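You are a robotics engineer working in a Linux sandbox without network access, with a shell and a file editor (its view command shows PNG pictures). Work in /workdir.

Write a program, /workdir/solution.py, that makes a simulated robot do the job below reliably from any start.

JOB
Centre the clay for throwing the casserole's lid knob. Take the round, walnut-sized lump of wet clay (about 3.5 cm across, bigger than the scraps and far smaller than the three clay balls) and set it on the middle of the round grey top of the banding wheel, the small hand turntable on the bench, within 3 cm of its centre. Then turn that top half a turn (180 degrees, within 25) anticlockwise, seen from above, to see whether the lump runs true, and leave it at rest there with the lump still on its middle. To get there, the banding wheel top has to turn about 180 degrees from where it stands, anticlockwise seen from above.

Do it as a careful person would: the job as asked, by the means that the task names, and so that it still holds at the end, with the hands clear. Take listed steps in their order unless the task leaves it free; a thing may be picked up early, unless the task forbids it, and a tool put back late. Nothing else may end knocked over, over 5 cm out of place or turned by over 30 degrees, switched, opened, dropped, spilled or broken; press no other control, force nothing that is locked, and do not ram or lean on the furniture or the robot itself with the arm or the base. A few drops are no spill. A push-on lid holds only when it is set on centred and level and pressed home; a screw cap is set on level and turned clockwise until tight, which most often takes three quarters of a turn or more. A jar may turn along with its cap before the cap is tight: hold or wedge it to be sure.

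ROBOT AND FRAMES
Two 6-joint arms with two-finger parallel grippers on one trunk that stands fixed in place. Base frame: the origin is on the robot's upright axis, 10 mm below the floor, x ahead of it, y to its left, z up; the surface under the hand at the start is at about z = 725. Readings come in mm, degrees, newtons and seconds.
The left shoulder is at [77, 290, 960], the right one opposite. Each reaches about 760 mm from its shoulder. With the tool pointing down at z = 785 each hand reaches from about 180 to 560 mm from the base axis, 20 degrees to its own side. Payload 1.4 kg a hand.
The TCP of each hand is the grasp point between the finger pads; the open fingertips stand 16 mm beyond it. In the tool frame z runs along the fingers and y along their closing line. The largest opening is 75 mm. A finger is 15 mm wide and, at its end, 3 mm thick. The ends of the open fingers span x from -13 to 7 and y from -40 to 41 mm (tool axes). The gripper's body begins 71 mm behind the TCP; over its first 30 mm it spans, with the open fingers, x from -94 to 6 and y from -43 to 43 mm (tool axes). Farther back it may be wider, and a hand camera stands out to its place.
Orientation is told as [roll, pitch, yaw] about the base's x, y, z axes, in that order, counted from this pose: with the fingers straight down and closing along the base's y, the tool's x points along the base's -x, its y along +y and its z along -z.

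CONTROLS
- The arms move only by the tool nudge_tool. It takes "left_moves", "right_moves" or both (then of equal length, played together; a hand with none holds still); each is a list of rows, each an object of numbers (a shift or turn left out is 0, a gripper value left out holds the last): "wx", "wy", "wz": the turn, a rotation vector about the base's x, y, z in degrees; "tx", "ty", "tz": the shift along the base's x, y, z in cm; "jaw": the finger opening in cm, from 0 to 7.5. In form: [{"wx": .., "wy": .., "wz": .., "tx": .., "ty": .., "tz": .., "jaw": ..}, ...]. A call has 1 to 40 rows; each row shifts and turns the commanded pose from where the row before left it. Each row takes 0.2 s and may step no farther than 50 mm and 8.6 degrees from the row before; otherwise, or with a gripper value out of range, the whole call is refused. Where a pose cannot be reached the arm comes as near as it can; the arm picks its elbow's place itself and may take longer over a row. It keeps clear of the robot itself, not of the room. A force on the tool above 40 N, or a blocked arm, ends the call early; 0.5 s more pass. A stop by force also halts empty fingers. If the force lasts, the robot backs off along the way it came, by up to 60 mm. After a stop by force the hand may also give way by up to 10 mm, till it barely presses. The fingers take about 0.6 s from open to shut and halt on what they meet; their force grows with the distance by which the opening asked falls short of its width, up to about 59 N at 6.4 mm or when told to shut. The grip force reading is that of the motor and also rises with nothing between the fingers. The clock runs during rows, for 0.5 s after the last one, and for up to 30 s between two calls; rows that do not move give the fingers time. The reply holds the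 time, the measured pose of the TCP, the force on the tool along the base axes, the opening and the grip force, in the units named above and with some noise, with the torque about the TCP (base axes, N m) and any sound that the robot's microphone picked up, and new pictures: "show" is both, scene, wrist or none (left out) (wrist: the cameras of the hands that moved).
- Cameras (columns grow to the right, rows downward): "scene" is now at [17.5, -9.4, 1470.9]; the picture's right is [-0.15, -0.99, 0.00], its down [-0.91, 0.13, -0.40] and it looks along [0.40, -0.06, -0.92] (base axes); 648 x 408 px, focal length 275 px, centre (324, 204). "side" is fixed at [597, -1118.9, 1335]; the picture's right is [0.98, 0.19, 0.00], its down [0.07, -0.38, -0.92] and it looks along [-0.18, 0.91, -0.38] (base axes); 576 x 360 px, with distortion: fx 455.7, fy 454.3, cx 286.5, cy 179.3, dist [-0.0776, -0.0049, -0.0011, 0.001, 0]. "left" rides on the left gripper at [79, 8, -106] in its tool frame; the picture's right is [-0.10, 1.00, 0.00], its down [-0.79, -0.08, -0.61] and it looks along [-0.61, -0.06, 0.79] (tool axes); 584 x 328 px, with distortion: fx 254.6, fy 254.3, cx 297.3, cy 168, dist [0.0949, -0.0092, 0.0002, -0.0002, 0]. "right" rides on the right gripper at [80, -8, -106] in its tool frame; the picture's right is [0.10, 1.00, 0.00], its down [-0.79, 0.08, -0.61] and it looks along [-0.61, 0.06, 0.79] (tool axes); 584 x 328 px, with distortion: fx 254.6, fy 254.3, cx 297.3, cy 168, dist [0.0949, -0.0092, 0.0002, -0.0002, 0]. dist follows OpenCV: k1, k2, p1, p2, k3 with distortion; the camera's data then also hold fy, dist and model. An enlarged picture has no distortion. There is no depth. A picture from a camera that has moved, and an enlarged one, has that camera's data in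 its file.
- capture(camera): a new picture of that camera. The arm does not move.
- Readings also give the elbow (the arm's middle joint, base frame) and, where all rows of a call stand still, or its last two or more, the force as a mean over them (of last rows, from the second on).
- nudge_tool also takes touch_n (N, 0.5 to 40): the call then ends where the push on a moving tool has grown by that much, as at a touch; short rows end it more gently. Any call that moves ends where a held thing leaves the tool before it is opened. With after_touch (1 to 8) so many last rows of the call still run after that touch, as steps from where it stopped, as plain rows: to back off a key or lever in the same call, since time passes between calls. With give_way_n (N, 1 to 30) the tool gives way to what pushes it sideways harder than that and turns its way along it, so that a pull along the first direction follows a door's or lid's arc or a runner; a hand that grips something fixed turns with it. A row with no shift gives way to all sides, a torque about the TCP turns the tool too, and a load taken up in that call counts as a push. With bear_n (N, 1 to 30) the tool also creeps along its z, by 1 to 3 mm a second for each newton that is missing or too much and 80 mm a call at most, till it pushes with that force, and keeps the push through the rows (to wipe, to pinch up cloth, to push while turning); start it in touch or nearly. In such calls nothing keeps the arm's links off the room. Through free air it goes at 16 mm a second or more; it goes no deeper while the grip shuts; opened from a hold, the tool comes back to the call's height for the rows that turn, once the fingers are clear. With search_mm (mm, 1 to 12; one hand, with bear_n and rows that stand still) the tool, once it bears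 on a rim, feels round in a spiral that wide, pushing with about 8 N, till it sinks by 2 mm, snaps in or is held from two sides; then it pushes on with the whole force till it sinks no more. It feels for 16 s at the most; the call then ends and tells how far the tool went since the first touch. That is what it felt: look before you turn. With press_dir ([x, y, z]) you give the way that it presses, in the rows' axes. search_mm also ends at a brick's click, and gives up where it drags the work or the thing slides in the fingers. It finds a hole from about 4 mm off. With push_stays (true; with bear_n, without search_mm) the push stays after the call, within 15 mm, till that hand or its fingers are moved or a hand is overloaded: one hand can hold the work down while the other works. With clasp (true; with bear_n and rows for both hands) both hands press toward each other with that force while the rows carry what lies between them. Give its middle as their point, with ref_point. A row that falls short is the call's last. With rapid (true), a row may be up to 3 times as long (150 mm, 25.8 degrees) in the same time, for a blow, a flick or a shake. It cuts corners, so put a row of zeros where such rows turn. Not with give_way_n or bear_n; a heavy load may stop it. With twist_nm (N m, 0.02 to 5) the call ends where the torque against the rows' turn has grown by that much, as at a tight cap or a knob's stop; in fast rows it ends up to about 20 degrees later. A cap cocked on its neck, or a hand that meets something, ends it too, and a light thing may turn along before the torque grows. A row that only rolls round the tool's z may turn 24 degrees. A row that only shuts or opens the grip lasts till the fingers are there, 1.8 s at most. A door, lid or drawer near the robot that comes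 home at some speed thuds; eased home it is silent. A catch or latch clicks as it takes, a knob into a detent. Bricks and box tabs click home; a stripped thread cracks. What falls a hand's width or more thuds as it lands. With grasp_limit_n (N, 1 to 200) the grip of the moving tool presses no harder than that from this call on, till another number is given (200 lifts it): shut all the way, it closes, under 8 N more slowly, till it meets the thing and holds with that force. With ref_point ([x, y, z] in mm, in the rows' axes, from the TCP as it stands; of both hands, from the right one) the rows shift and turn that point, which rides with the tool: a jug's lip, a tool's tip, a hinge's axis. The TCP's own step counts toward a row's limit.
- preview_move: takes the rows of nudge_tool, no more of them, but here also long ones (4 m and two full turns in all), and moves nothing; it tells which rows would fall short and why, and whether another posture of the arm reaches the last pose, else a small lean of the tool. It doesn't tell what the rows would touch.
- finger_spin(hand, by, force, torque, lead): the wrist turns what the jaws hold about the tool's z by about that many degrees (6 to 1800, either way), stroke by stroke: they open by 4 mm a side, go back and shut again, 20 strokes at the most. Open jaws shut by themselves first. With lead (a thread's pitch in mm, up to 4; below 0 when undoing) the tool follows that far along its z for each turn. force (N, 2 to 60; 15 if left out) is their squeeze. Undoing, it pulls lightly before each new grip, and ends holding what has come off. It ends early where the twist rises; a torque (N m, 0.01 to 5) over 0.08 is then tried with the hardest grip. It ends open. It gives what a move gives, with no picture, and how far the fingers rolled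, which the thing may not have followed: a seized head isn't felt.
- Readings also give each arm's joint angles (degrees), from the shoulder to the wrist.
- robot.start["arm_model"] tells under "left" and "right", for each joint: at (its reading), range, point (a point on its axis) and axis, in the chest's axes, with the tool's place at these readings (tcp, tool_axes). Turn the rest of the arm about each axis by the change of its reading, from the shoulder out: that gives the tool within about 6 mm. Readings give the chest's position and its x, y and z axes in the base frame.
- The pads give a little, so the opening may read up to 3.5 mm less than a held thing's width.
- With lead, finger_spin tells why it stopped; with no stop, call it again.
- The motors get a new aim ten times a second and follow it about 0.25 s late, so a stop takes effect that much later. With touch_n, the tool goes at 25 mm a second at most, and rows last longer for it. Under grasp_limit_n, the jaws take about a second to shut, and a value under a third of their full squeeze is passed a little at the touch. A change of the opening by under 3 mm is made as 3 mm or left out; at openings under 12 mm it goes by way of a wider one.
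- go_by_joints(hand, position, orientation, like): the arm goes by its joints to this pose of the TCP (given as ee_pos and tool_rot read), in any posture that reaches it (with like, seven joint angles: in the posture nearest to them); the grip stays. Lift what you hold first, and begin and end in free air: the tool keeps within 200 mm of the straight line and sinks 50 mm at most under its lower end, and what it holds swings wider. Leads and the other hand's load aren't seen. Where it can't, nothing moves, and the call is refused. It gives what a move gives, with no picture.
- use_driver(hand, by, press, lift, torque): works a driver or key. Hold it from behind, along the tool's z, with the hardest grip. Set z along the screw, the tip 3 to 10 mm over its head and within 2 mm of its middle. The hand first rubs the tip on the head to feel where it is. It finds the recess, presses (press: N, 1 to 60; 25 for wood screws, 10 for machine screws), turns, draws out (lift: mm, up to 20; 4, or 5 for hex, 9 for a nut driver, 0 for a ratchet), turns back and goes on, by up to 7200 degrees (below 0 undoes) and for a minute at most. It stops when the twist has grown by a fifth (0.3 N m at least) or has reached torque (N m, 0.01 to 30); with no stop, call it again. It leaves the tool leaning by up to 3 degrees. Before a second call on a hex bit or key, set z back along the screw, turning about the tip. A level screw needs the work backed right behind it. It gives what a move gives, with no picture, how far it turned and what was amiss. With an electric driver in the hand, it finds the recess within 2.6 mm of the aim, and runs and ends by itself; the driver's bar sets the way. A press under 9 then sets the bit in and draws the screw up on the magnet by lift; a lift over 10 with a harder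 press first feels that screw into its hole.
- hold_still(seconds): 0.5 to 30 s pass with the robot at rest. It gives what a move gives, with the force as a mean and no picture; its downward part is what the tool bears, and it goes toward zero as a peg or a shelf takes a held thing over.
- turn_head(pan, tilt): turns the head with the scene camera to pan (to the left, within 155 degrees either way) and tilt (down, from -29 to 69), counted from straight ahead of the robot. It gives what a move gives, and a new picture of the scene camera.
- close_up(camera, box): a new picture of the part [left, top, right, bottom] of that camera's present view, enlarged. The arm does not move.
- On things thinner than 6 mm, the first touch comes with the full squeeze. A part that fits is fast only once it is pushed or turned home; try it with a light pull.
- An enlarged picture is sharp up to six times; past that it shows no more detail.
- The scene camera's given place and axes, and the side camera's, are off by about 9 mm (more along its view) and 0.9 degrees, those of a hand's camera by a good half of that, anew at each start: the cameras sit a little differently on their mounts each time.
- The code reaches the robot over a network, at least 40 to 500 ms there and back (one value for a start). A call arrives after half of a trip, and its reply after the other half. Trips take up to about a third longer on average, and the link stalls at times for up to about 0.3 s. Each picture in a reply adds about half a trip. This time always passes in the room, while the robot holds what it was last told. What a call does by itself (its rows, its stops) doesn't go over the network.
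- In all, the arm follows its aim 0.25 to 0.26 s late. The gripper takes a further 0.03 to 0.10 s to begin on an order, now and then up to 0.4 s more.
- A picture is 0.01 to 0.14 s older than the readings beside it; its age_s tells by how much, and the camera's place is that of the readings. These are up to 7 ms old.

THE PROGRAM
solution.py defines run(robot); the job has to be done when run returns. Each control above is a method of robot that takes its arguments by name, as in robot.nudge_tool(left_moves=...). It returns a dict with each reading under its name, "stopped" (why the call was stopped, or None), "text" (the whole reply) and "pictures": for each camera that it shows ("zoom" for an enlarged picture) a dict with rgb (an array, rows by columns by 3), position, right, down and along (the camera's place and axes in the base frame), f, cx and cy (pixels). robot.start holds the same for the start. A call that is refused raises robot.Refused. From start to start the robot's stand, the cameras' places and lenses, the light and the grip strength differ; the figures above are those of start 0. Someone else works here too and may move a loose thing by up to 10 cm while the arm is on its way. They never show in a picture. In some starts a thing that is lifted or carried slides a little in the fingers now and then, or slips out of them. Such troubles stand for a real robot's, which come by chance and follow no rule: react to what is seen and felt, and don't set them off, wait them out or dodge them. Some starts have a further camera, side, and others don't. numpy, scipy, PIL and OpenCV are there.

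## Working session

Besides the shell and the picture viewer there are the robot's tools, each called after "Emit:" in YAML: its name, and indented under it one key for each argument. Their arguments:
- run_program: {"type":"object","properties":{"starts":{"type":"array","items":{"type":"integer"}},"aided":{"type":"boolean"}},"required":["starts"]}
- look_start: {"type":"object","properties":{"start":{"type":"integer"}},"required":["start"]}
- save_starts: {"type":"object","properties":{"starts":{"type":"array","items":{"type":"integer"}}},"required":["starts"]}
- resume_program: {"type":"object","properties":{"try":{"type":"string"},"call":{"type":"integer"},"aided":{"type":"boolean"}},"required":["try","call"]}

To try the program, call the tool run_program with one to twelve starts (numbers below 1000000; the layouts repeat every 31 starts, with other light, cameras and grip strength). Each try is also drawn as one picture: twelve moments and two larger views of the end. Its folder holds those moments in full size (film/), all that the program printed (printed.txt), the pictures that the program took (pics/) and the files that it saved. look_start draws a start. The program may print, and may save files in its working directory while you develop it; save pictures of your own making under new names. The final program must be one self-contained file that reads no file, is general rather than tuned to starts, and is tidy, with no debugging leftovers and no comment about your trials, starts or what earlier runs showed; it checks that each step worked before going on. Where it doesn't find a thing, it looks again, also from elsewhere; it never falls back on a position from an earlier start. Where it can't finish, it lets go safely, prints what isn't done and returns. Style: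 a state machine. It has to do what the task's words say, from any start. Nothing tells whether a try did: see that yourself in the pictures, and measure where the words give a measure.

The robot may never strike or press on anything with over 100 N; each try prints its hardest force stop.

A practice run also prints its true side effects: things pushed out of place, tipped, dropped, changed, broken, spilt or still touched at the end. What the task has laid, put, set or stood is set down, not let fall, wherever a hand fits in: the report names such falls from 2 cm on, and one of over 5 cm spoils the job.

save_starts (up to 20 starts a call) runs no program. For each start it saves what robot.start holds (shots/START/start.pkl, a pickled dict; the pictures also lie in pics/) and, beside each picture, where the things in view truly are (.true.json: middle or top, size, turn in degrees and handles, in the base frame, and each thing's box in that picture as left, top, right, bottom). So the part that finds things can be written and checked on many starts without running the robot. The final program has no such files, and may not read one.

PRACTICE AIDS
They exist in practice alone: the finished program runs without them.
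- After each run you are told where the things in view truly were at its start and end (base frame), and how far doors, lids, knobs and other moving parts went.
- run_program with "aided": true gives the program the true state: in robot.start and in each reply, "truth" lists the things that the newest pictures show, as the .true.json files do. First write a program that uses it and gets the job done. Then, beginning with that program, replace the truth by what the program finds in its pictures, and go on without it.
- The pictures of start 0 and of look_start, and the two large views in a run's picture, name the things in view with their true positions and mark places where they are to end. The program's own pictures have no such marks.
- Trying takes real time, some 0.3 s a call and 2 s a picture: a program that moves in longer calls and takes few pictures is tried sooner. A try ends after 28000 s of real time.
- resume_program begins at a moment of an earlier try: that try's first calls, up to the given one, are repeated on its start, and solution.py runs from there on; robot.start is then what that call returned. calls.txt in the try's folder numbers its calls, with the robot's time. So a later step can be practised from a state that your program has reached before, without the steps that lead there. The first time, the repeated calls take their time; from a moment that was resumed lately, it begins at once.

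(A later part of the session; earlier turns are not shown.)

View /workdir/v/a.png

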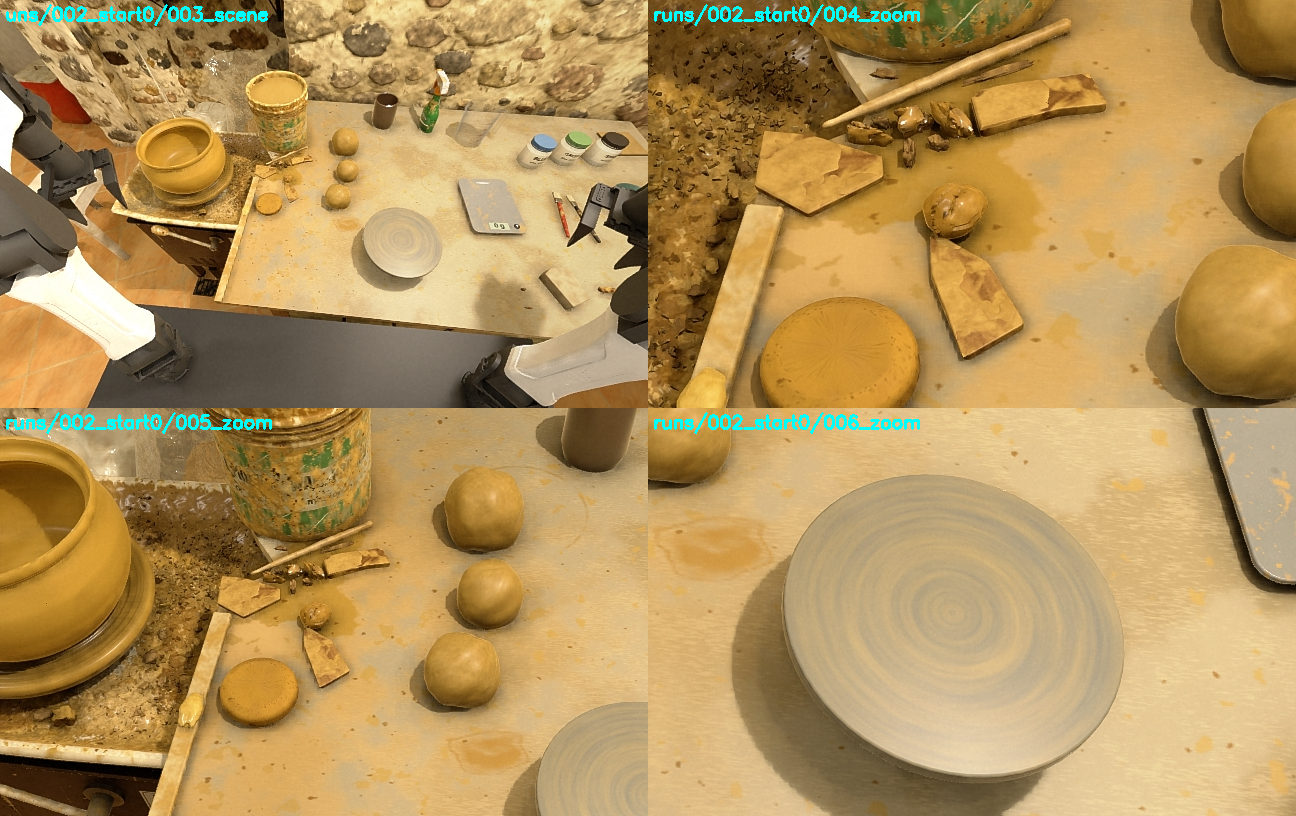

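View /workdir/v/b.png

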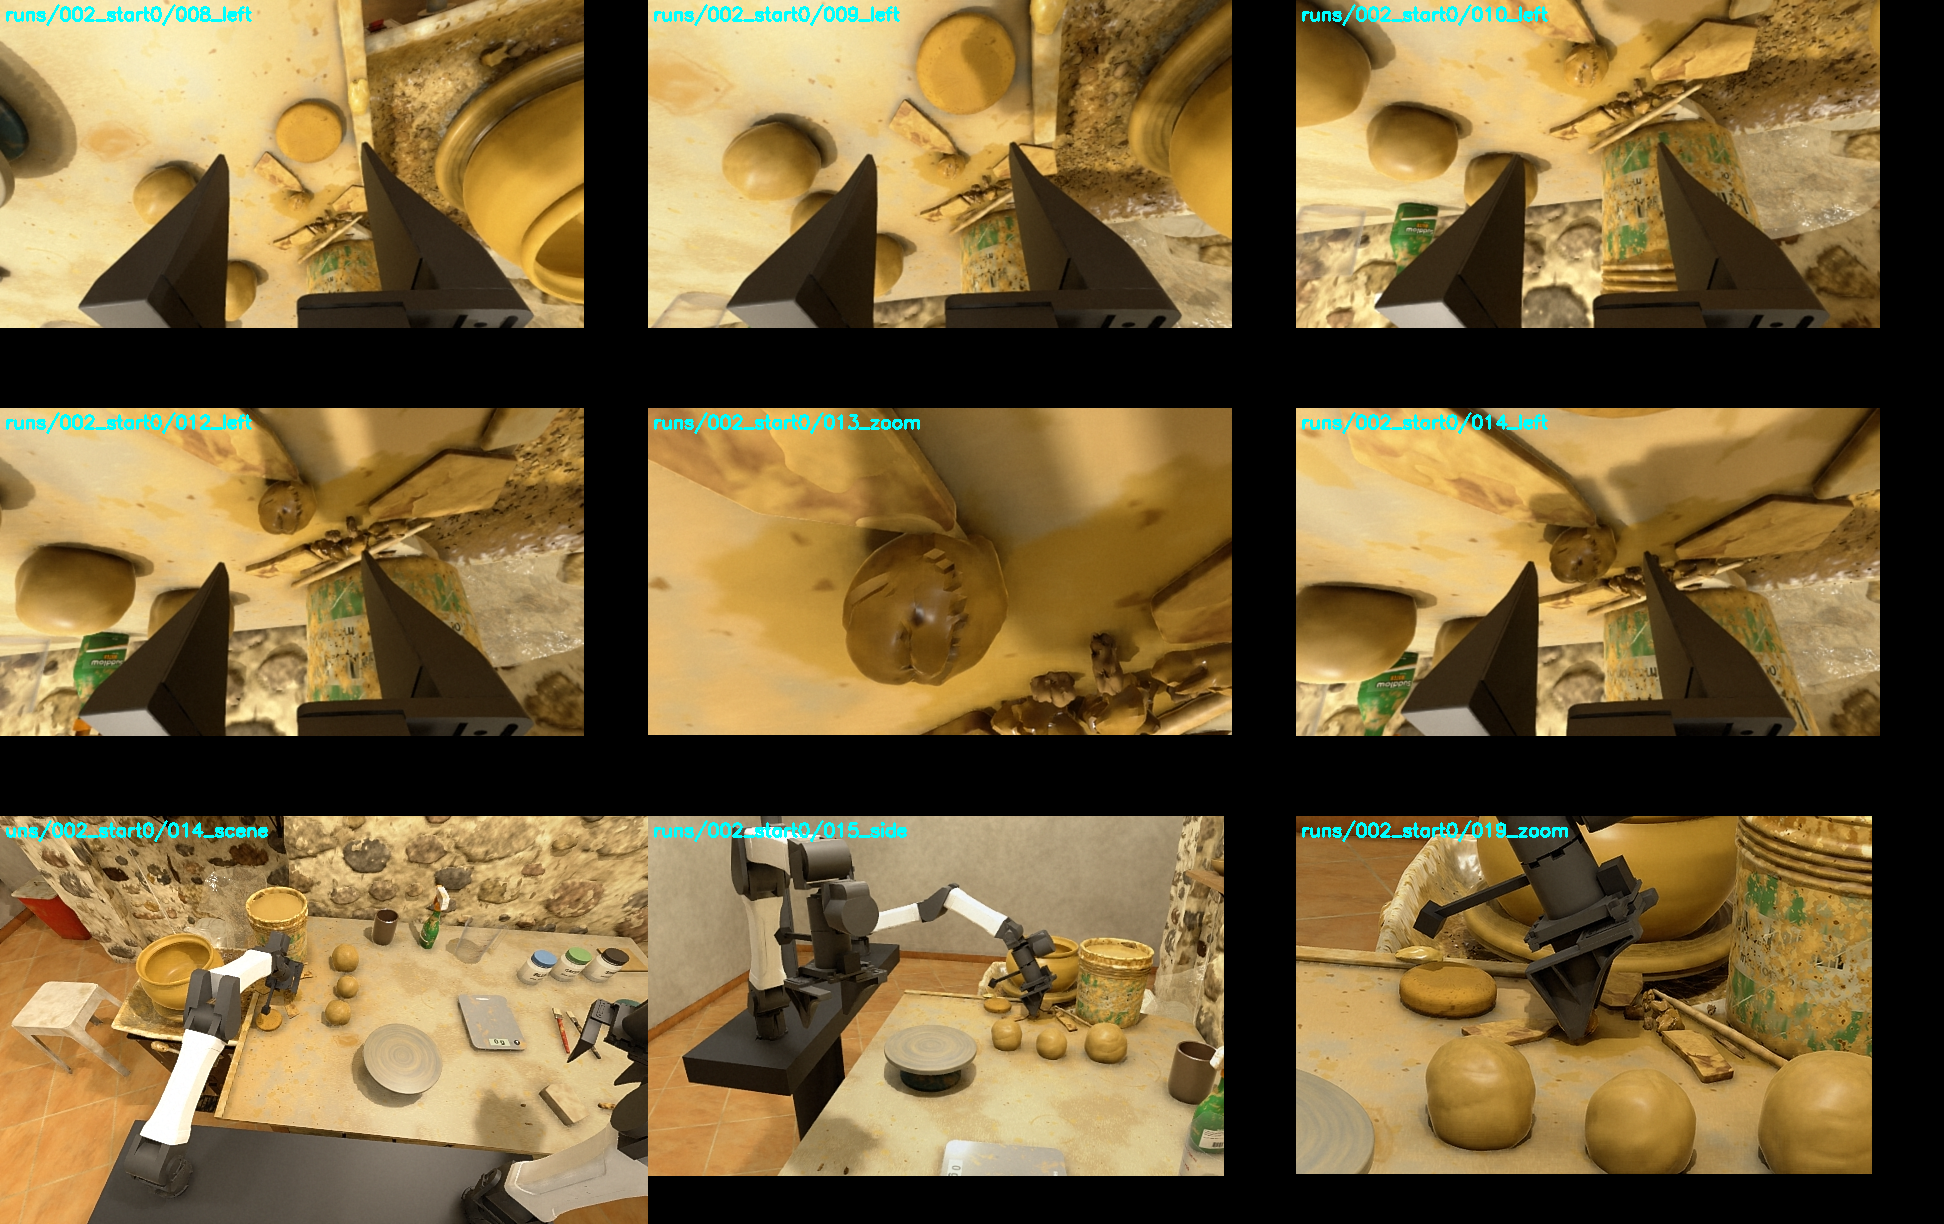

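```bash
cd /workdir && cat > head.py <<'E'
import numpy as np, pickle
from scipy.spatial.transform import Rotation as Rot
R0=np.diag([-1.,1,-1])
def ori(yaw,lean,roll=0):
    return Rot.from_euler('xyz',[roll,-lean,yaw],degrees=True).as_matrix()@R0
def proj(c,P):
    d=np.asarray(P,float)-c['position'];z=d@c['along']
    return np.array([c['cx']+c['f']*(d@c['right'])/z,c['cy']+c['f']*(d@c['down'])/z])
class B:
    def __init__(s,robot):
        np.set_printoptions(precision=1,suppress=True,linewidth=200)
        s.robot=robot;s.log=[];s.r=robot.start;s.cmd={h:s.pose(h) for h in('left','right')};s.T={};s.cam={}
        s.rec('start',robot.start)
    def pose(s,h):
        r=s.r;return np.array(r[h+'_ee_pos']),Rot.from_euler('xyz',r[h+'_tool_rot'],degrees=True).as_matrix()@R0
    def rec(s,tag,r):
        for t in r.get('truth',[]): s.T[t['name'],'top' in t]=t
        s.cam.update(r.get('pictures',{}))
        s.log.append((tag,r));return r
    @property
    def L(s): return np.array(s.T['small clay lump',False]['centre'])
    @property
    def W(s): return np.array(s.T['banding wheel',True]['top'])
    @property
    def A(s): return s.T['banding wheel top',False]['now']
    def path(s,h,poses,jaw=None,tag='move',**k):
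        rows=[];p0,Ra=s.cmd[h];ps=p0
        for p,R in poses:
            row=dict(zip(['tx','ty','tz','wx','wy','wz'],map(float,np.r_[(p-p0)/10,Rot.from_matrix(R@Ra.T).as_rotvec(degrees=True)])))
            if jaw is not None: row['jaw']=jaw
            rows.append(row);p0,Ra=p,R
        r=s.robot.nudge_tool(**{h+'_moves':rows},**k);s.r=r;s.rec(tag,r)
        a,b=s.pose(h)
        if r['stopped']:
            d=(p-ps)/max(1e-6,np.linalg.norm(p-ps));p=ps+d*((a-ps)@d)
        s.cmd[h]=(p,R)
        print(tag,r['clock'],h[0],'cmd',p,'err',a-p,Rot.from_matrix(b@R.T).as_rotvec(degrees=True),'F',r[h+'_wrist_force'],'w',r[h+'_width'],r[h+'_grip_force'],'L',s.L,'A',s.A,(r['stopped'] or '')[:60])
        return r
    def move(s,h,p,R,step=40,**k):
        p0,Ra=s.cmd[h];dp=np.array(p,float)-p0;w=Rot.from_matrix(R@Ra.T).as_rotvec(degrees=True)
        n=int(max(1,np.ceil(np.linalg.norm(dp)/step),np.ceil(np.linalg.norm(w)/7)))
        return s.path(h,[(p0+dp*i/n,Rot.from_rotvec(w*i/n,degrees=True).as_matrix()@Ra) for i in range(1,n+1)],**k)
    def zoom(s,cam,P,hw,tag):
        c=s.cam[cam];u=proj(c,P);H,Wd=c['rgb'].shape[:2];hh=hw*H/Wd
        u=np.clip(u,[hw,hh],[Wd-hw,H-hh])
        return s.rec(tag,s.robot.close_up(camera=cam,box=[int(u[0]-hw),int(u[1]-hh),int(u[0]+hw),int(u[1]+hh)]))
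    def save(s): pickle.dump(s.log,open('log.pkl','wb'))
E
cat head.py > solution.py; cat >> solution.py <<'E'
def run(robot):
    b=B(robot)
    b.move('left',[300,480,1020],ori(35,0))
    b.move('right',[300,-480,1020],ori(-35,0))
    b.rec('head',robot.turn_head(pan=5,tilt=55))
    b.zoom('scene',b.L,110,'sL');b.zoom('scene',b.W,80,'sW')
    L=b.L
    yaw=np.degrees(np.arctan2(L[1]-300,L[0]-60))
    b.move('left',L+[-130,25,130],ori(yaw,10),show='wrist')
    R=ori(yaw,33)
    b.move('left',L+[-10,2,50],R,jaw=6,show='wrist')
    for z in range(27,-10,-3):
        b.move('left',L+[0,0,z],R,tag='down',show='wrist' if z%6==0 else 'none')
    b.move('left',L+[0,0,3],R)
    b.move('left',L+[0,0,3],R,jaw=0,grasp_limit_n=6,show='wrist')
    b.move('left',L+[-20,0,60],R,step=20,show='wrist')
    b.move('left',[480,150,870],ori(-20,35),step=30,show='wrist')
    W=b.W;R=ori(np.degrees(np.arctan2(W[1]-300,W[0]-60)),33)
    b.move('left',W+[0,0,60],R,step=30,show='both')
    b.zoom('scene',b.W,80,'sW')
    for z in range(39,5,-3):
        b.move('left',W+[0,0,z],R,tag='set',show='wrist' if z%6==0 else 'none')
    b.move('left',W+[0,0,14],R)
    b.move('left',W+[0,0,14],R,jaw=6)
    b.move('left',W+[-20,30,80],R,step=20,show='wrist')
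    b.move('left',[330,300,1000],ori(0,0))
    b.zoom('scene',b.W,80,'sW')
    R=ori(15,0)
    def P(a,z): return W+[75*np.cos(np.radians(a)),75*np.sin(np.radians(a)),z]
    b.move('right',P(180,100),R,show='wrist')
    b.move('right',P(180,45),R,jaw=0,show='wrist')
    for z in range(36,0,-3):
        b.move('right',P(180,z),R,tag='press')
    for a in range(180,360,30):
        b.path('right',[(P(a+k,3),R) for k in range(3,31,3)],tag='turn',show='both' if a%60 else 'none')
    b.move('right',P(360,80),R,step=10,show='wrist')
    b.move('right',[300,-480,1020],ori(-35,0))
    b.zoom('scene',b.W,80,'sW')
    b.save()
E
```

```text
(no output)
```

Emit:
run_program:
  starts: [0]
  aided: true

```text
start 0: the program ran to its end; ended at 82 s after 66 calls; force stops 0; side effects: none; picture: runs/003_start0/film.png
truly, at the start (base frame, mm): small clay lump middle [655.0, 177.0, 739.0]; banding wheel top [404.0, -193.0, 806.0], turned 169.0 degrees; banding wheel top middle [404.0, -193.0, 797.0], turned to -0.0 degrees (shut 0.0, open 360.0); banding wheel middle [404.0, -193.0, 750.0], turned 169.0 degrees; muddy round sponge middle [540.0, 223.0, 736.0]; middle-sized clay ball middle [580.0, -5.0, 756.0]; wet clay dab middle [508.0, 294.0, 738.0]; pointed wooden rib middle [599.0, 158.0, 728.0], turned -91.0 degrees; top bench drawer middle [412.0, -126.0, 584.0], slid to 0.0 (shut 0.0, open 360.0)
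truly, at the end (base frame, mm): small clay lump middle [394.0, -196.0, 819.0]; banding wheel top [404.0, -193.0, 806.0], turned -5.0 degrees; banding wheel top middle [404.0, -193.0, 797.0], turned to 186.2 degrees (shut 0.0, open 360.0); dry clay scrap middle [318.0, -542.0, 730.0], turned -91.0 degrees; dry clay scrap middle [268.0, -541.0, 727.0], turned -91.0 degrees; wet clay dab middle [508.0, 294.0, 738.0]; plaster block middle [327.0, -643.0, 742.0], turned -91.0 degrees; muddy round sponge middle [540.0, 223.0, 736.0]; kitchen scale tare button middle [516.0, -576.0, 744.0], slid to -0.0 (shut 0.0, open 2.0); pointed wooden rib middle [592.0, 156.0, 728.0], turned -83.0 degrees; kitchen scale middle [599.0, -516.0, 734.0], turned -87.0 degrees; muddy loop tool middle [333.0, -816.0, 732.0], turned -91.0 degrees; banding wheel middle [404.0, -193.0, 750.0], turned 169.0 degrees; dry clay crumb middle [540.0, 481.0, 652.0], turned -71.0 degrees
truly, parts that move: banding wheel top turns from 0 (shut) to 360 (open) degrees: -0 at the start, -16.2 to 186.2 on the way, 186.2 at the end; top bench drawer slides from 0 (shut) to 360 (open) mm: 0 at the start, 0 to 0 on the way, 0 at the end; kitchen scale tare button slides from 0 (shut) to 2 (open) mm: -0 at the start, -0 to -0 on the way, -0 at the end
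 err [1.3 1.9 4.5] [ 0.3 -0.4  0.2] F [0.1, -0.7, 1.8] w 0.0 41.9 L [ 415. -191.  819.] A 0.5 
press 53.8 r cmd [ 329. -193.  836.] err [1.  1.5 4.3] [ 0.3 -0.3  0.2] F [-2.4, 0.0, 2.7] w 0.0 41.6 L [ 415. -191.  819.] A 0.5 
press 54.6 r cmd [ 329. -193.  833.] err [1.5 1.9 4.5] [ 0.3 -0.3  0.2] F [0.6, 0.8, 0.8] w 0.0 41.1 L [ 415. -191.  819.] A 0.5 
press 55.4 r cmd [ 329. -193.  830.] err [1.7 2.3 4.5] [ 0.3 -0.3  0.3] F [0.6, 0.5, 1.8] w 0.0 41.3 L [ 415. -191.  819.] A 0.5 
press 56.2 r cmd [ 329. -193.  827.] err [0.6 2.2 4.5] [ 0.3 -0.3  0.3] F [-2.1, -1.8, 2.5] w 0.0 41.7 L [ 415. -191.  819.] A 0.5 
press 57.0 r cmd [ 329. -193.  824.] err [0.9 1.9 4.4] [ 0.3 -0.3  0.2] F [2.6, 1.1, 1.0] w 0.0 41.6 L [ 415. -191.  819.] A 0.5 
press 57.8 r cmd [ 329. -193.  821.] err [1.2 2.  4. ] [ 0.3 -0.3  0.2] F [-1.9, -0.9, 0.4] w 0.0 42.0 L [ 415. -191.  819.] A 0.5 
press 58.6 r cmd [ 329. -193.  818.] err [1.3 1.9 4.9] [ 0.3 -0.3  0.2] F [0.2, 0.7, 2.5] w 0.0 41.4 L [ 415. -191.  819.] A 0.5 
press 59.4 r cmd [ 329. -193.  815.] err [1.3 2.  7.9] [ 0.3 -0.3  0.2] F [0.8, 1.3, 4.1] w 0.0 41.8 L [ 415. -191.  819.] A 0.5 
press 60.2 r cmd [ 329. -193.  812.] err [ 1.3  2.  10.9] [ 0.3 -0.3  0.2] F [0.1, 1.7, 6.7] w 0.0 41.6 L [ 415. -191.  819.] A 0.4 
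press 61.0 r cmd [ 329. -193.  809.] err [ 1.3  2.1 13.9] [ 0.3 -0.3  0.2] F [1.3, 1.9, 9.7] w 0.0 40.5 L [ 415. -191.  819.] A 0.4 
turn 63.6 r cmd [ 339.  -230.5  809. ] err [-3.3  2.4 13.5] [0.1 0.7 0.3] F [-0.7, 1.0, 8.9] w 0.0 41.6 L [ 413. -186.  819.] A 29.5 
turn 66.2 r cmd [ 366.5 -258.   809. ] err [-3.4 -2.1 12.8] [-0.9  0.2  0.3] F [-5.5, -0.8, 7.9] w 0.0 41.7 L [ 407. -182.  819.] A 62.1 
turn 68.9 r cmd [ 404. -268.  809.] err [ 2.4 -4.2 12.3] [-1.4 -1.2  0.2] F [-3.3, -0.9, 4.4] w 0.0 41.5 L [ 401. -182.  819.] A 95.8 
turn 71.5 r cmd [ 441.5 -258.   809. ] err [ 5.  -3.9 12.2] [-0.6 -1.8  0.1] F [-5.5, -0.5, 3.6] w 0.0 41.4 L [ 396. -186.  819.] A 126.3 
turn 74.2 r cmd [ 469.  -230.5  809. ] err [ 4.1 -2.4 14.1] [-0.5 -1.8  0.2] F [-4.9, -1.6, 3.9] w 0.0 41.9 L [ 393. -191.  819.] A 156.8 
turn 76.8 r cmd [ 479. -193.  809.] err [ 3.2 -2.4 15.7] [-0.3 -1.5  0.1] F [-6.2, -1.9, 3.2] w 0.0 41.5 L [ 394. -196.  819.] A 186.2 
move 79.1 r cmd [ 479. -193.  886.] err [-2.2 -1.9 -8.8] [-0.9  0.9  0.1] F [-0.5, -0.1, -1.7] w 0.0 41.3 L [ 394. -196.  819.] A 186.2 
move 81.7 r cmd [ 300. -480. 1020.] err [-1.8  1.2 -1.1] [-0.3  0.1 -0.4] F [-2.3, 2.6, -3.1] w 0.0 41.3 L [ 394. -196.  819.] A 186.2
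```

```bash
cd /workdir && cat $(ls -d runs/* | tail -1)/printed.txt
```

```text
move 2.4 l cmd [ 300.  480. 1020.] err [-2.4 -0.2  1.1] [0.2 0.1 0.1] F [-5.5, -4.6, -3.4] w 74.9 0.0 L [655. 177. 739.] A -0.0 
move 5.0 r cmd [ 300. -480. 1020.] err [-3.4  0.6  1.2] [-0.3  0.1 -0.1] F [-5.2, 4.6, -5.2] w 74.9 0.1 L [655. 177. 739.] A -0.0 
move 9.2 l cmd [525. 202. 869.] err [0.2 0.5 4.1] [-0.4 -0.4  0.5] F [-12.3, 2.9, -1.4] w 74.9 0.2 L [655. 177. 739.] A -0.0 
move 10.6 l cmd [645. 179. 789.] err [-1.5 -1.2  5.5] [-0.1  0.1  0.1] F [-15.6, 3.8, 1.9] w 60.0 0.0 L [655. 177. 739.] A -0.0 
down 11.5 l cmd [655. 177. 766.] err [-0.2 -1.   3.5] [-0.1 -0.1  0.1] F [-16.9, 3.2, 1.3] w 60.0 0.0 L [655. 177. 739.] A -0.0 
down 12.3 l cmd [655. 177. 763.] err [ 0.8 -1.8  6.9] [-0.1 -0.3  0.1] F [-6.1, 1.4, 1.4] w 60.0 0.2 L [655. 177. 739.] A -0.0 
down 13.1 l cmd [655. 177. 760.] err [ 1.3 -1.3  7.6] [-0.2 -0.4  0.1] F [1.7, -0.3, 0.2] w 60.0 0.1 L [655. 177. 739.] A -0.0 
down 13.9 l cmd [655. 177. 757.] err [ 1.7 -1.4  8.7] [-0.2 -0.4  0.1] F [-9.0, 2.0, 2.5] w 60.0 0.0 L [655. 177. 739.] A -0.0 
down 14.8 l cmd [655. 177. 754.] err [ 1.2 -1.   8.2] [-0.1 -0.3  0.2] F [-2.0, 0.7, 1.4] w 60.0 0.0 L [655. 177. 739.] A -0.0 
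down 15.6 l cmd [655. 177. 751.] err [ 1.8 -1.2  8.9] [-0.2 -0.5  0.2] F [-4.5, 0.6, 1.8] w 60.0 0.2 L [655. 177. 739.] A -0.0 
down 16.4 l cmd [655. 177. 748.] err [ 1.  -2.5  8.7] [-0.2 -0.5  0. ] F [-9.1, 2.1, 2.6] w 60.0 0.1 L [655. 177. 739.] A -0.0 
down 17.2 l cmd [655. 177. 745.] err [ 0.7 -0.7  8.1] [-0.1 -0.3  0.2] F [-5.2, 0.9, 2.0] w 60.0 0.1 L [655. 177. 739.] A -0.0 
down 18.1 l cmd [655. 177. 742.] err [-0.5 -1.2  5.3] [-0.1  0.1  0.1] F [-4.4, 0.3, 1.8] w 60.0 0.1 L [655. 177. 739.] A -0.0 
down 18.9 l cmd [655. 177. 739.] err [-0.2 -0.2  8.3] [-0.1  0.1  0.2] F [-2.3, 0.4, 1.3] w 60.0 0.1 L [655. 177. 739.] A -0.0 
down 19.7 l cmd [655. 177. 736.] err [-0.3 -0.6 11. ] [-0.1  0.1  0.2] F [-7.0, 1.6, 3.9] w 60.0 0.0 L [655. 177. 739.] A -0.0 
down 20.5 l cmd [655. 177. 733.] err [-0.2 -0.9 13.4] [-0.   0.2  0.2] F [-14.5, 2.9, 5.0] w 60.0 0.0 L [655. 177. 739.] A -0.0 
down 21.4 l cmd [655. 177. 730.] err [ 0.1 -0.6 16.4] [-0.1  0.1  0.2] F [-3.6, 0.5, 5.3] w 60.0 0.1 L [655. 177. 739.] A -0.0 
move 22.2 l cmd [655. 177. 742.] err [-0.2 -0.7  5.7] [-0.1  0.1  0.2] F [6.1, -2.3, 2.2] w 60.0 0.1 L [655. 177. 739.] A -0.0 
move 24.6 l cmd [655. 177. 742.] err [ 2.1 -0.8  5.6] [-0.1 -0.4  0.1] F [2.9, -0.8, 1.1] w 33.8 4.7 L [655. 179. 739.] A -0.0 
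move 26.0 l cmd [635. 177. 799.] err [-0.3  1.4 -8.4] [ 0.1  0.6 -0.1] F [10.7, -1.7, -3.2] w 33.8 4.4 L [634. 183. 780.] A -0.0 
move 28.0 l cmd [480. 150. 870.] err [-0.1  0.6 -4.4] [0.4 0.9 0.3] F [8.8, -3.6, -0.7] w 33.8 3.8 L [479. 155. 856.] A -0.0 
move 31.0 l cmd [ 404. -193.  866.] err [1.1 0.3 4.2] [-0.2 -0.2  0.7] F [-8.5, 13.0, -2.3] w 33.8 3.8 L [ 408. -183.  856.] A -0.0 
set 32.1 l cmd [ 404. -193.  845.] err [0.  0.4 1.7] [ 0.  -0.1  0.4] F [7.2, -8.7, 1.1] w 33.8 3.7 L [ 407. -182.  831.] A -0.0 
set 32.9 l cmd [ 404. -193.  842.] err [1.4 1.3 3.6] [ 0.1 -0.   0.5] F [-4.0, 4.9, 0.9] w 33.8 3.9 L [ 408. -182.  831.] A -0.0 
set 33.8 l cmd [ 404. -193.  839.] err [0.8 0.4 4.3] [ 0.  -0.1  0.4] F [0.8, -2.1, 1.5] w 33.8 4.1 L [ 408. -182.  829.] A -0.0 
set 34.6 l cmd [ 404. -193.  836.] err [1.4 0.4 5.4] [-0.1 -0.2  0.4] F [5.4, -7.5, 0.5] w 33.8 3.9 L [ 408. -182.  826.] A -0.0 
set 35.5 l cmd [ 404. -193.  833.] err [ 0.8 -0.7  6.8] [-0.2 -0.2  0.4] F [0.2, -0.8, 0.3] w 33.8 3.8 L [ 408. -183.  825.] A -0.0 
set 36.3 l cmd [ 404. -193.  830.] err [ 1.2 -0.6  8.2] [-0.3 -0.3  0.4] F [0.7, -0.3, 1.8] w 33.8 4.2 L [ 409. -183.  824.] A -0.0 
set 37.1 l cmd [ 404. -193.  827.] err [ 1.6 -1.2  8. ] [-0.4 -0.4  0.4] F [2.3, -2.3, 1.5] w 33.8 3.7 L [ 409. -183.  820.] A -0.0 
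set 37.9 l cmd [ 404. -193.  824.] err [ 3.3 -3.2  9.9] [-0.9 -0.8  0.5] F [1.3, -3.8, 1.9] w 33.8 4.2 L [ 410. -185.  820.] A -0.0 
set 38.8 l cmd [ 404. -193.  821.] err [ 3.4 -3.6 12.8] [-1.  -0.9  0.5] F [1.7, -2.2, 2.2] w 33.8 3.8 L [ 410. -186.  820.] A -0.0 
set 39.6 l cmd [ 404. -193.  818.] err [ 4.1 -4.6 15.5] [-1.2 -1.1  0.5] F [0.0, -1.6, 3.2] w 33.8 4.0 L [ 411. -187.  820.] A -0.0 
set 40.4 l cmd [ 404. -193.  815.] err [ 5.5 -6.6 18.5] [-1.7 -1.4  0.4] F [1.6, -2.6, 3.8] w 33.8 4.4 L [ 413. -189.  820.] A -1.6 
set 41.2 l cmd [ 404. -193.  812.] err [ 6.2 -8.7 21.1] [-2.3 -1.6  0.3] F [-0.8, 0.7, 3.2] w 33.8 3.5 L [ 414. -191.  819.] A -12.4 
move 42.1 l cmd [ 404. -193.  820.] err [ 6.2 -8.7 13.9] [-2.4 -1.7  0.3] F [3.2, -5.6, 3.0] w 33.8 3.9 L [ 414. -191.  819.] A -16.2 
move 43.5 l cmd [ 404. -193.  820.] err [ 7.6 -9.8 15. ] [-2.7 -1.9  0.4] F [-0.2, 0.3, -0.4] w 59.7 0.0 L [ 415. -194.  819.] A -16.0 
move 44.9 l cmd [ 384. -163.  886.] err [ 1.8 -2.4 -4.9] [-2.2 -1.6  0.4] F [5.1, -7.9, 0.1] w 59.7 0.0 L [ 415. -191.  819.] A -0.6 
move 48.0 l cmd [ 330.  300. 1000.] err [-2.1 -2.4 -2.1] [-0.1 -3.   0.3] F [-0.2, -0.1, -1.3] w 59.7 0.1 L [ 415. -191.  819.] A 0.5 
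move 50.3 r cmd [ 329. -193.  906.] err [-4.8 -0.3  2.6] [-0.1  0.6  0.2] F [-4.7, -2.1, -1.0] w 74.9 0.0 L [ 415. -191.  819.] A 0.5 
move 51.4 r cmd [ 329. -193.  851.] err [1.2 1.3 4.7] [ 0.3 -0.4  0.2] F [-1.9, -0.3, 1.2] w 0.0 41.6 L [ 415. -191.  819.] A 0.5 
press 52.2 r cmd [ 329. -193.  842.] err [0.7 1.3 4.3] [ 0.3 -0.3  0.2] F [0.6, 0.5, 1.6] w 0.0 41.2 L [ 415. -191.  819.] A 0.5 
press 53.0 r cmd [ 329. -193.  839.] err [1.3 1.9 4.5] [ 0.3 -0.4  0.2] F [0.1, -0.7, 1.8] w 0.0 41.9 L [ 415. -191.  819.] A 0.5 
press 53.8 r cmd [ 329. -193.  836.] err [1.  1.5 4.3] [ 0.3 -0.3  0.2] F [-2.4, 0.0, 2.7] w 0.0 41.6 L [ 415. -191.  819.] A 0.5 
press 54.6 r cmd [ 329. -193.  833.] err [1.5 1.9 4.5] [ 0.3 -0.3  0.2] F [0.6, 0.8, 0.8] w 0.0 41.1 L [ 415. -191.  819.] A 0.5 
press 55.4 r cmd [ 329. -193.  830.] err [1.7 2.3 4.5] [ 0.3 -0.3  0.3] F [0.6, 0.5, 1.8] w 0.0 41.3 L [ 415. -191.  819.] A 0.5 
press 56.2 r cmd [ 329. -193.  827.] err [0.6 2.2 4.5] [ 0.3 -0.3  0.3] F [-2.1, -1.8, 2.5] w 0.0 41.7 L [ 415. -191.  819.] A 0.5 
press 57.0 r cmd [ 329. -193.  824.] err [0.9 1.9 4.4] [ 0.3 -0.3  0.2] F [2.6, 1.1, 1.0] w 0.0 41.6 L [ 415. -191.  819.] A 0.5 
press 57.8 r cmd [ 329. -193.  821.] err [1.2 2.  4. ] [ 0.3 -0.3  0.2] F [-1.9, -0.9, 0.4] w 0.0 42.0 L [ 415. -191.  819.] A 0.5 
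press 58.6 r cmd [ 329. -193.  818.] err [1.3 1.9 4.9] [ 0.3 -0.3  0.2] F [0.2, 0.7, 2.5] w 0.0 41.4 L [ 415. -191.  819.] A 0.5 
press 59.4 r cmd [ 329. -193.  815.] err [1.3 2.  7.9] [ 0.3 -0.3  0.2] F [0.8, 1.3, 4.1] w 0.0 41.8 L [ 415. -191.  819.] A 0.5 
press 60.2 r cmd [ 329. -193.  812.] err [ 1.3  2.  10.9] [ 0.3 -0.3  0.2] F [0.1, 1.7, 6.7] w 0.0 41.6 L [ 415. -191.  819.] A 0.4 
press 61.0 r cmd [ 329. -193.  809.] err [ 1.3  2.1 13.9] [ 0.3 -0.3  0.2] F [1.3, 1.9, 9.7] w 0.0 40.5 L [ 415. -191.  819.] A 0.4 
turn 63.6 r cmd [ 339.  -230.5  809. ] err [-3.3  2.4 13.5] [0.1 0.7 0.3] F [-0.7, 1.0, 8.9] w 0.0 41.6 L [ 413. -186.  819.] A 29.5 
turn 66.2 r cmd [ 366.5 -258.   809. ] err [-3.4 -2.1 12.8] [-0.9  0.2  0.3] F [-5.5, -0.8, 7.9] w 0.0 41.7 L [ 407. -182.  819.] A 62.1 
turn 68.9 r cmd [ 404. -268.  809.] err [ 2.4 -4.2 12.3] [-1.4 -1.2  0.2] F [-3.3, -0.9, 4.4] w 0.0 41.5 L [ 401. -182.  819.] A 95.8 
turn 71.5 r cmd [ 441.5 -258.   809. ] err [ 5.  -3.9 12.2] [-0.6 -1.8  0.1] F [-5.5, -0.5, 3.6] w 0.0 41.4 L [ 396. -186.  819.] A 126.3 
turn 74.2 r cmd [ 469.  -230.5  809. ] err [ 4.1 -2.4 14.1] [-0.5 -1.8  0.2] F [-4.9, -1.6, 3.9] w 0.0 41.9 L [ 393. -191.  819.] A 156.8 
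turn 76.8 r cmd [ 479. -193.  809.] err [ 3.2 -2.4 15.7] [-0.3 -1.5  0.1] F [-6.2, -1.9, 3.2] w 0.0 41.5 L [ 394. -196.  819.] A 186.2 
move 79.1 r cmd [ 479. -193.  886.] err [-2.2 -1.9 -8.8] [-0.9  0.9  0.1] F [-0.5, -0.1, -1.7] w 0.0 41.3 L [ 394. -196.  819.] A 186.2 
move 81.7 r cmd [ 300. -480. 1020.] err [-1.8  1.2 -1.1] [-0.3  0.1 -0.4] F [-2.3, 2.6, -3.1] w 0.0 41.3 L [ 394. -196.  819.] A 186.2 
```

```bash
cd /workdir && sed -i "s/        print(tag,r\['clock'\]/        fprint(tag,r['clock']/" head.py && cat >> head.py <<'E'
def fprint(*a):
    with open('dbg.txt','a') as f: print(*a,file=f)
E
cat > collect.py <<'E'
def lean_for(b,h,P,yaw):
    u=np.array([np.cos(np.radians(yaw)),np.sin(np.radians(yaw)),0])
    p0,Ra=b.cmd[h]
    for lean in range(18,56,3):
        R=ori(yaw,lean)
        row=dict(zip(['tx','ty','tz','wx','wy','wz'],map(float,np.r_[(P+10*u-p0)/10,Rot.from_matrix(R@Ra.T).as_rotvec(degrees=True)])))
        t=b.robot.preview_move(**{h+'_moves':[row]})['text']
        if 'fall short' not in t: fprint(lean,t);return lean
    return lean
def descend(b,h,z_end,tag):
    zs=[b.pose(h)[0][2]]
    for i in range(25):
        p,R=b.cmd[h];b.move(h,p-[0,0,3],R,tag=tag);zs.append(b.pose(h)[0][2])
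        if zs[-1]<z_end or (len(zs)>3 and zs[-4]-zs[-1]<2.5): break
def run(robot):
    b=B(robot)
    try: job(b,robot)
    finally: b.save()
def job(b,robot):
    rng=np.random.default_rng(int(robot.start['left_ee_pos'][0]*10))
    J=lambda:np.r_[rng.normal(0,8,2),0]
    b.move('left',[300,480,1020],ori(35,0))
    b.move('right',[300,-480,1020],ori(-35,0))
    b.rec('head',robot.turn_head(pan=5,tilt=55))
    f=b.cam['scene']['f']
    b.zoom('scene',b.W+J(),f*.3,'sW0')
    W=b.W;yw=np.degrees(np.arctan2(W[1]-300,W[0]-60))
    for att in range(4):
        b.zoom('scene',b.L+[-40,-40,0]+3*J(),f*.33,'sL3');b.zoom('scene',b.L+J(),54,'sL6')
        L=b.L
        yaw=np.degrees(np.arctan2(L[1]-300,L[0]-60));u=np.array([np.cos(np.radians(yaw)),np.sin(np.radians(yaw)),0]);Z=np.array([0,0,1.])
        b.move('left',[400,240,1000],ori(yaw,10),jaw=7.5)
        lean=max(lean_for(b,'left',L,yaw),lean_for(b,'left',W+15*Z,yw))
        R=ori(yaw,lean);moved=False
        for k,(bk,up) in enumerate([(100,100),(0,75),(0,32)]):
            b.move('left',L-bk*u+up*Z,R,show='wrist',tag='V%d'%k);b.zoom('left',b.L+J()*.5,120 if k==0 else 150,'wL%d'%k)
            if np.linalg.norm(b.L-L)>6: moved=True;break
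        if not moved:
            b.move('left',L+14*Z,R,jaw=6,step=10)
            descend(b,'left',L[2]+11,'down')
            b.move('left',*b.cmd['left'],show='wrist',tag='V3');b.zoom('left',b.L,150,'wL3')
            b.move('left',*b.cmd['left'],jaw=0,grasp_limit_n=6,tag='grip')
            if 'side' in b.cam: b.zoom('side',b.L,60,'side')
            b.move('left',L+130*Z,R,step=20,show='wrist',tag='lift')
            R=ori(yw,lean);uw=np.array([np.cos(np.radians(yw)),np.sin(np.radians(yw)),0])
            if b.r['left_width']>20: b.move('left',W-200*uw+80*Z,R,step=30,show='wrist',tag='lW0')
            if b.r['left_width']>20: b.move('left',W-60*uw+100*Z,R,step=30,show='wrist',tag='lW1')
            if b.r['left_width']>20: b.move('left',b.W+45*Z,R,step=30,show='wrist',tag='lW2');b.zoom('scene',b.W,f*.3,'sWh')
            if b.r['left_width']>20: break
        b.move('left',b.cmd['left'][0]*[1,1,0]+[-60,0,960],R,jaw=7.5)
        b.move('left',[380,260,1020],ori(0,0))
        b.move('left',[300,480,1020],ori(35,0))
        b.rec('head',robot.capture(camera='scene'))
    W=b.W
    descend(b,'left',W[2],'set')
    b.move('left',*b.cmd['left'],jaw=6)
    b.move('left',W+90*Z,R,step=20,show='wrist',tag='after')
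    b.move('left',[330,300,1000],ori(0,0))
    b.zoom('scene',b.W+J(),f*.3,'sW1')
    yr=np.degrees(np.arctan2(W[1]+300,W[0]-60));R=ori(yr,8)
    def P(a,z): return W+[75*np.cos(np.radians(a+yr)),75*np.sin(np.radians(a+yr)),z]
    b.move('right',W+130*Z,R,show='wrist',jaw=0,tag='rW0')
    b.move('right',P(-90,40),R,jaw=0,show='wrist',tag='rW1')
    descend(b,'right',W[2],'press');z=b.cmd['right'][0][2]-W[2]
    for a in range(-90,90,90):
        b.path('right',[(P(a+k,z),R) for k in range(3,91,3)],tag='turn')
    b.move('right',P(90,80),R,step=10)
    b.move('right',[300,-480,1020],ori(-35,0))
    b.zoom('scene',b.W+J(),f*.3,'sW2')
E
cat head.py collect.py > solution.py
```

```text
(no output)
```

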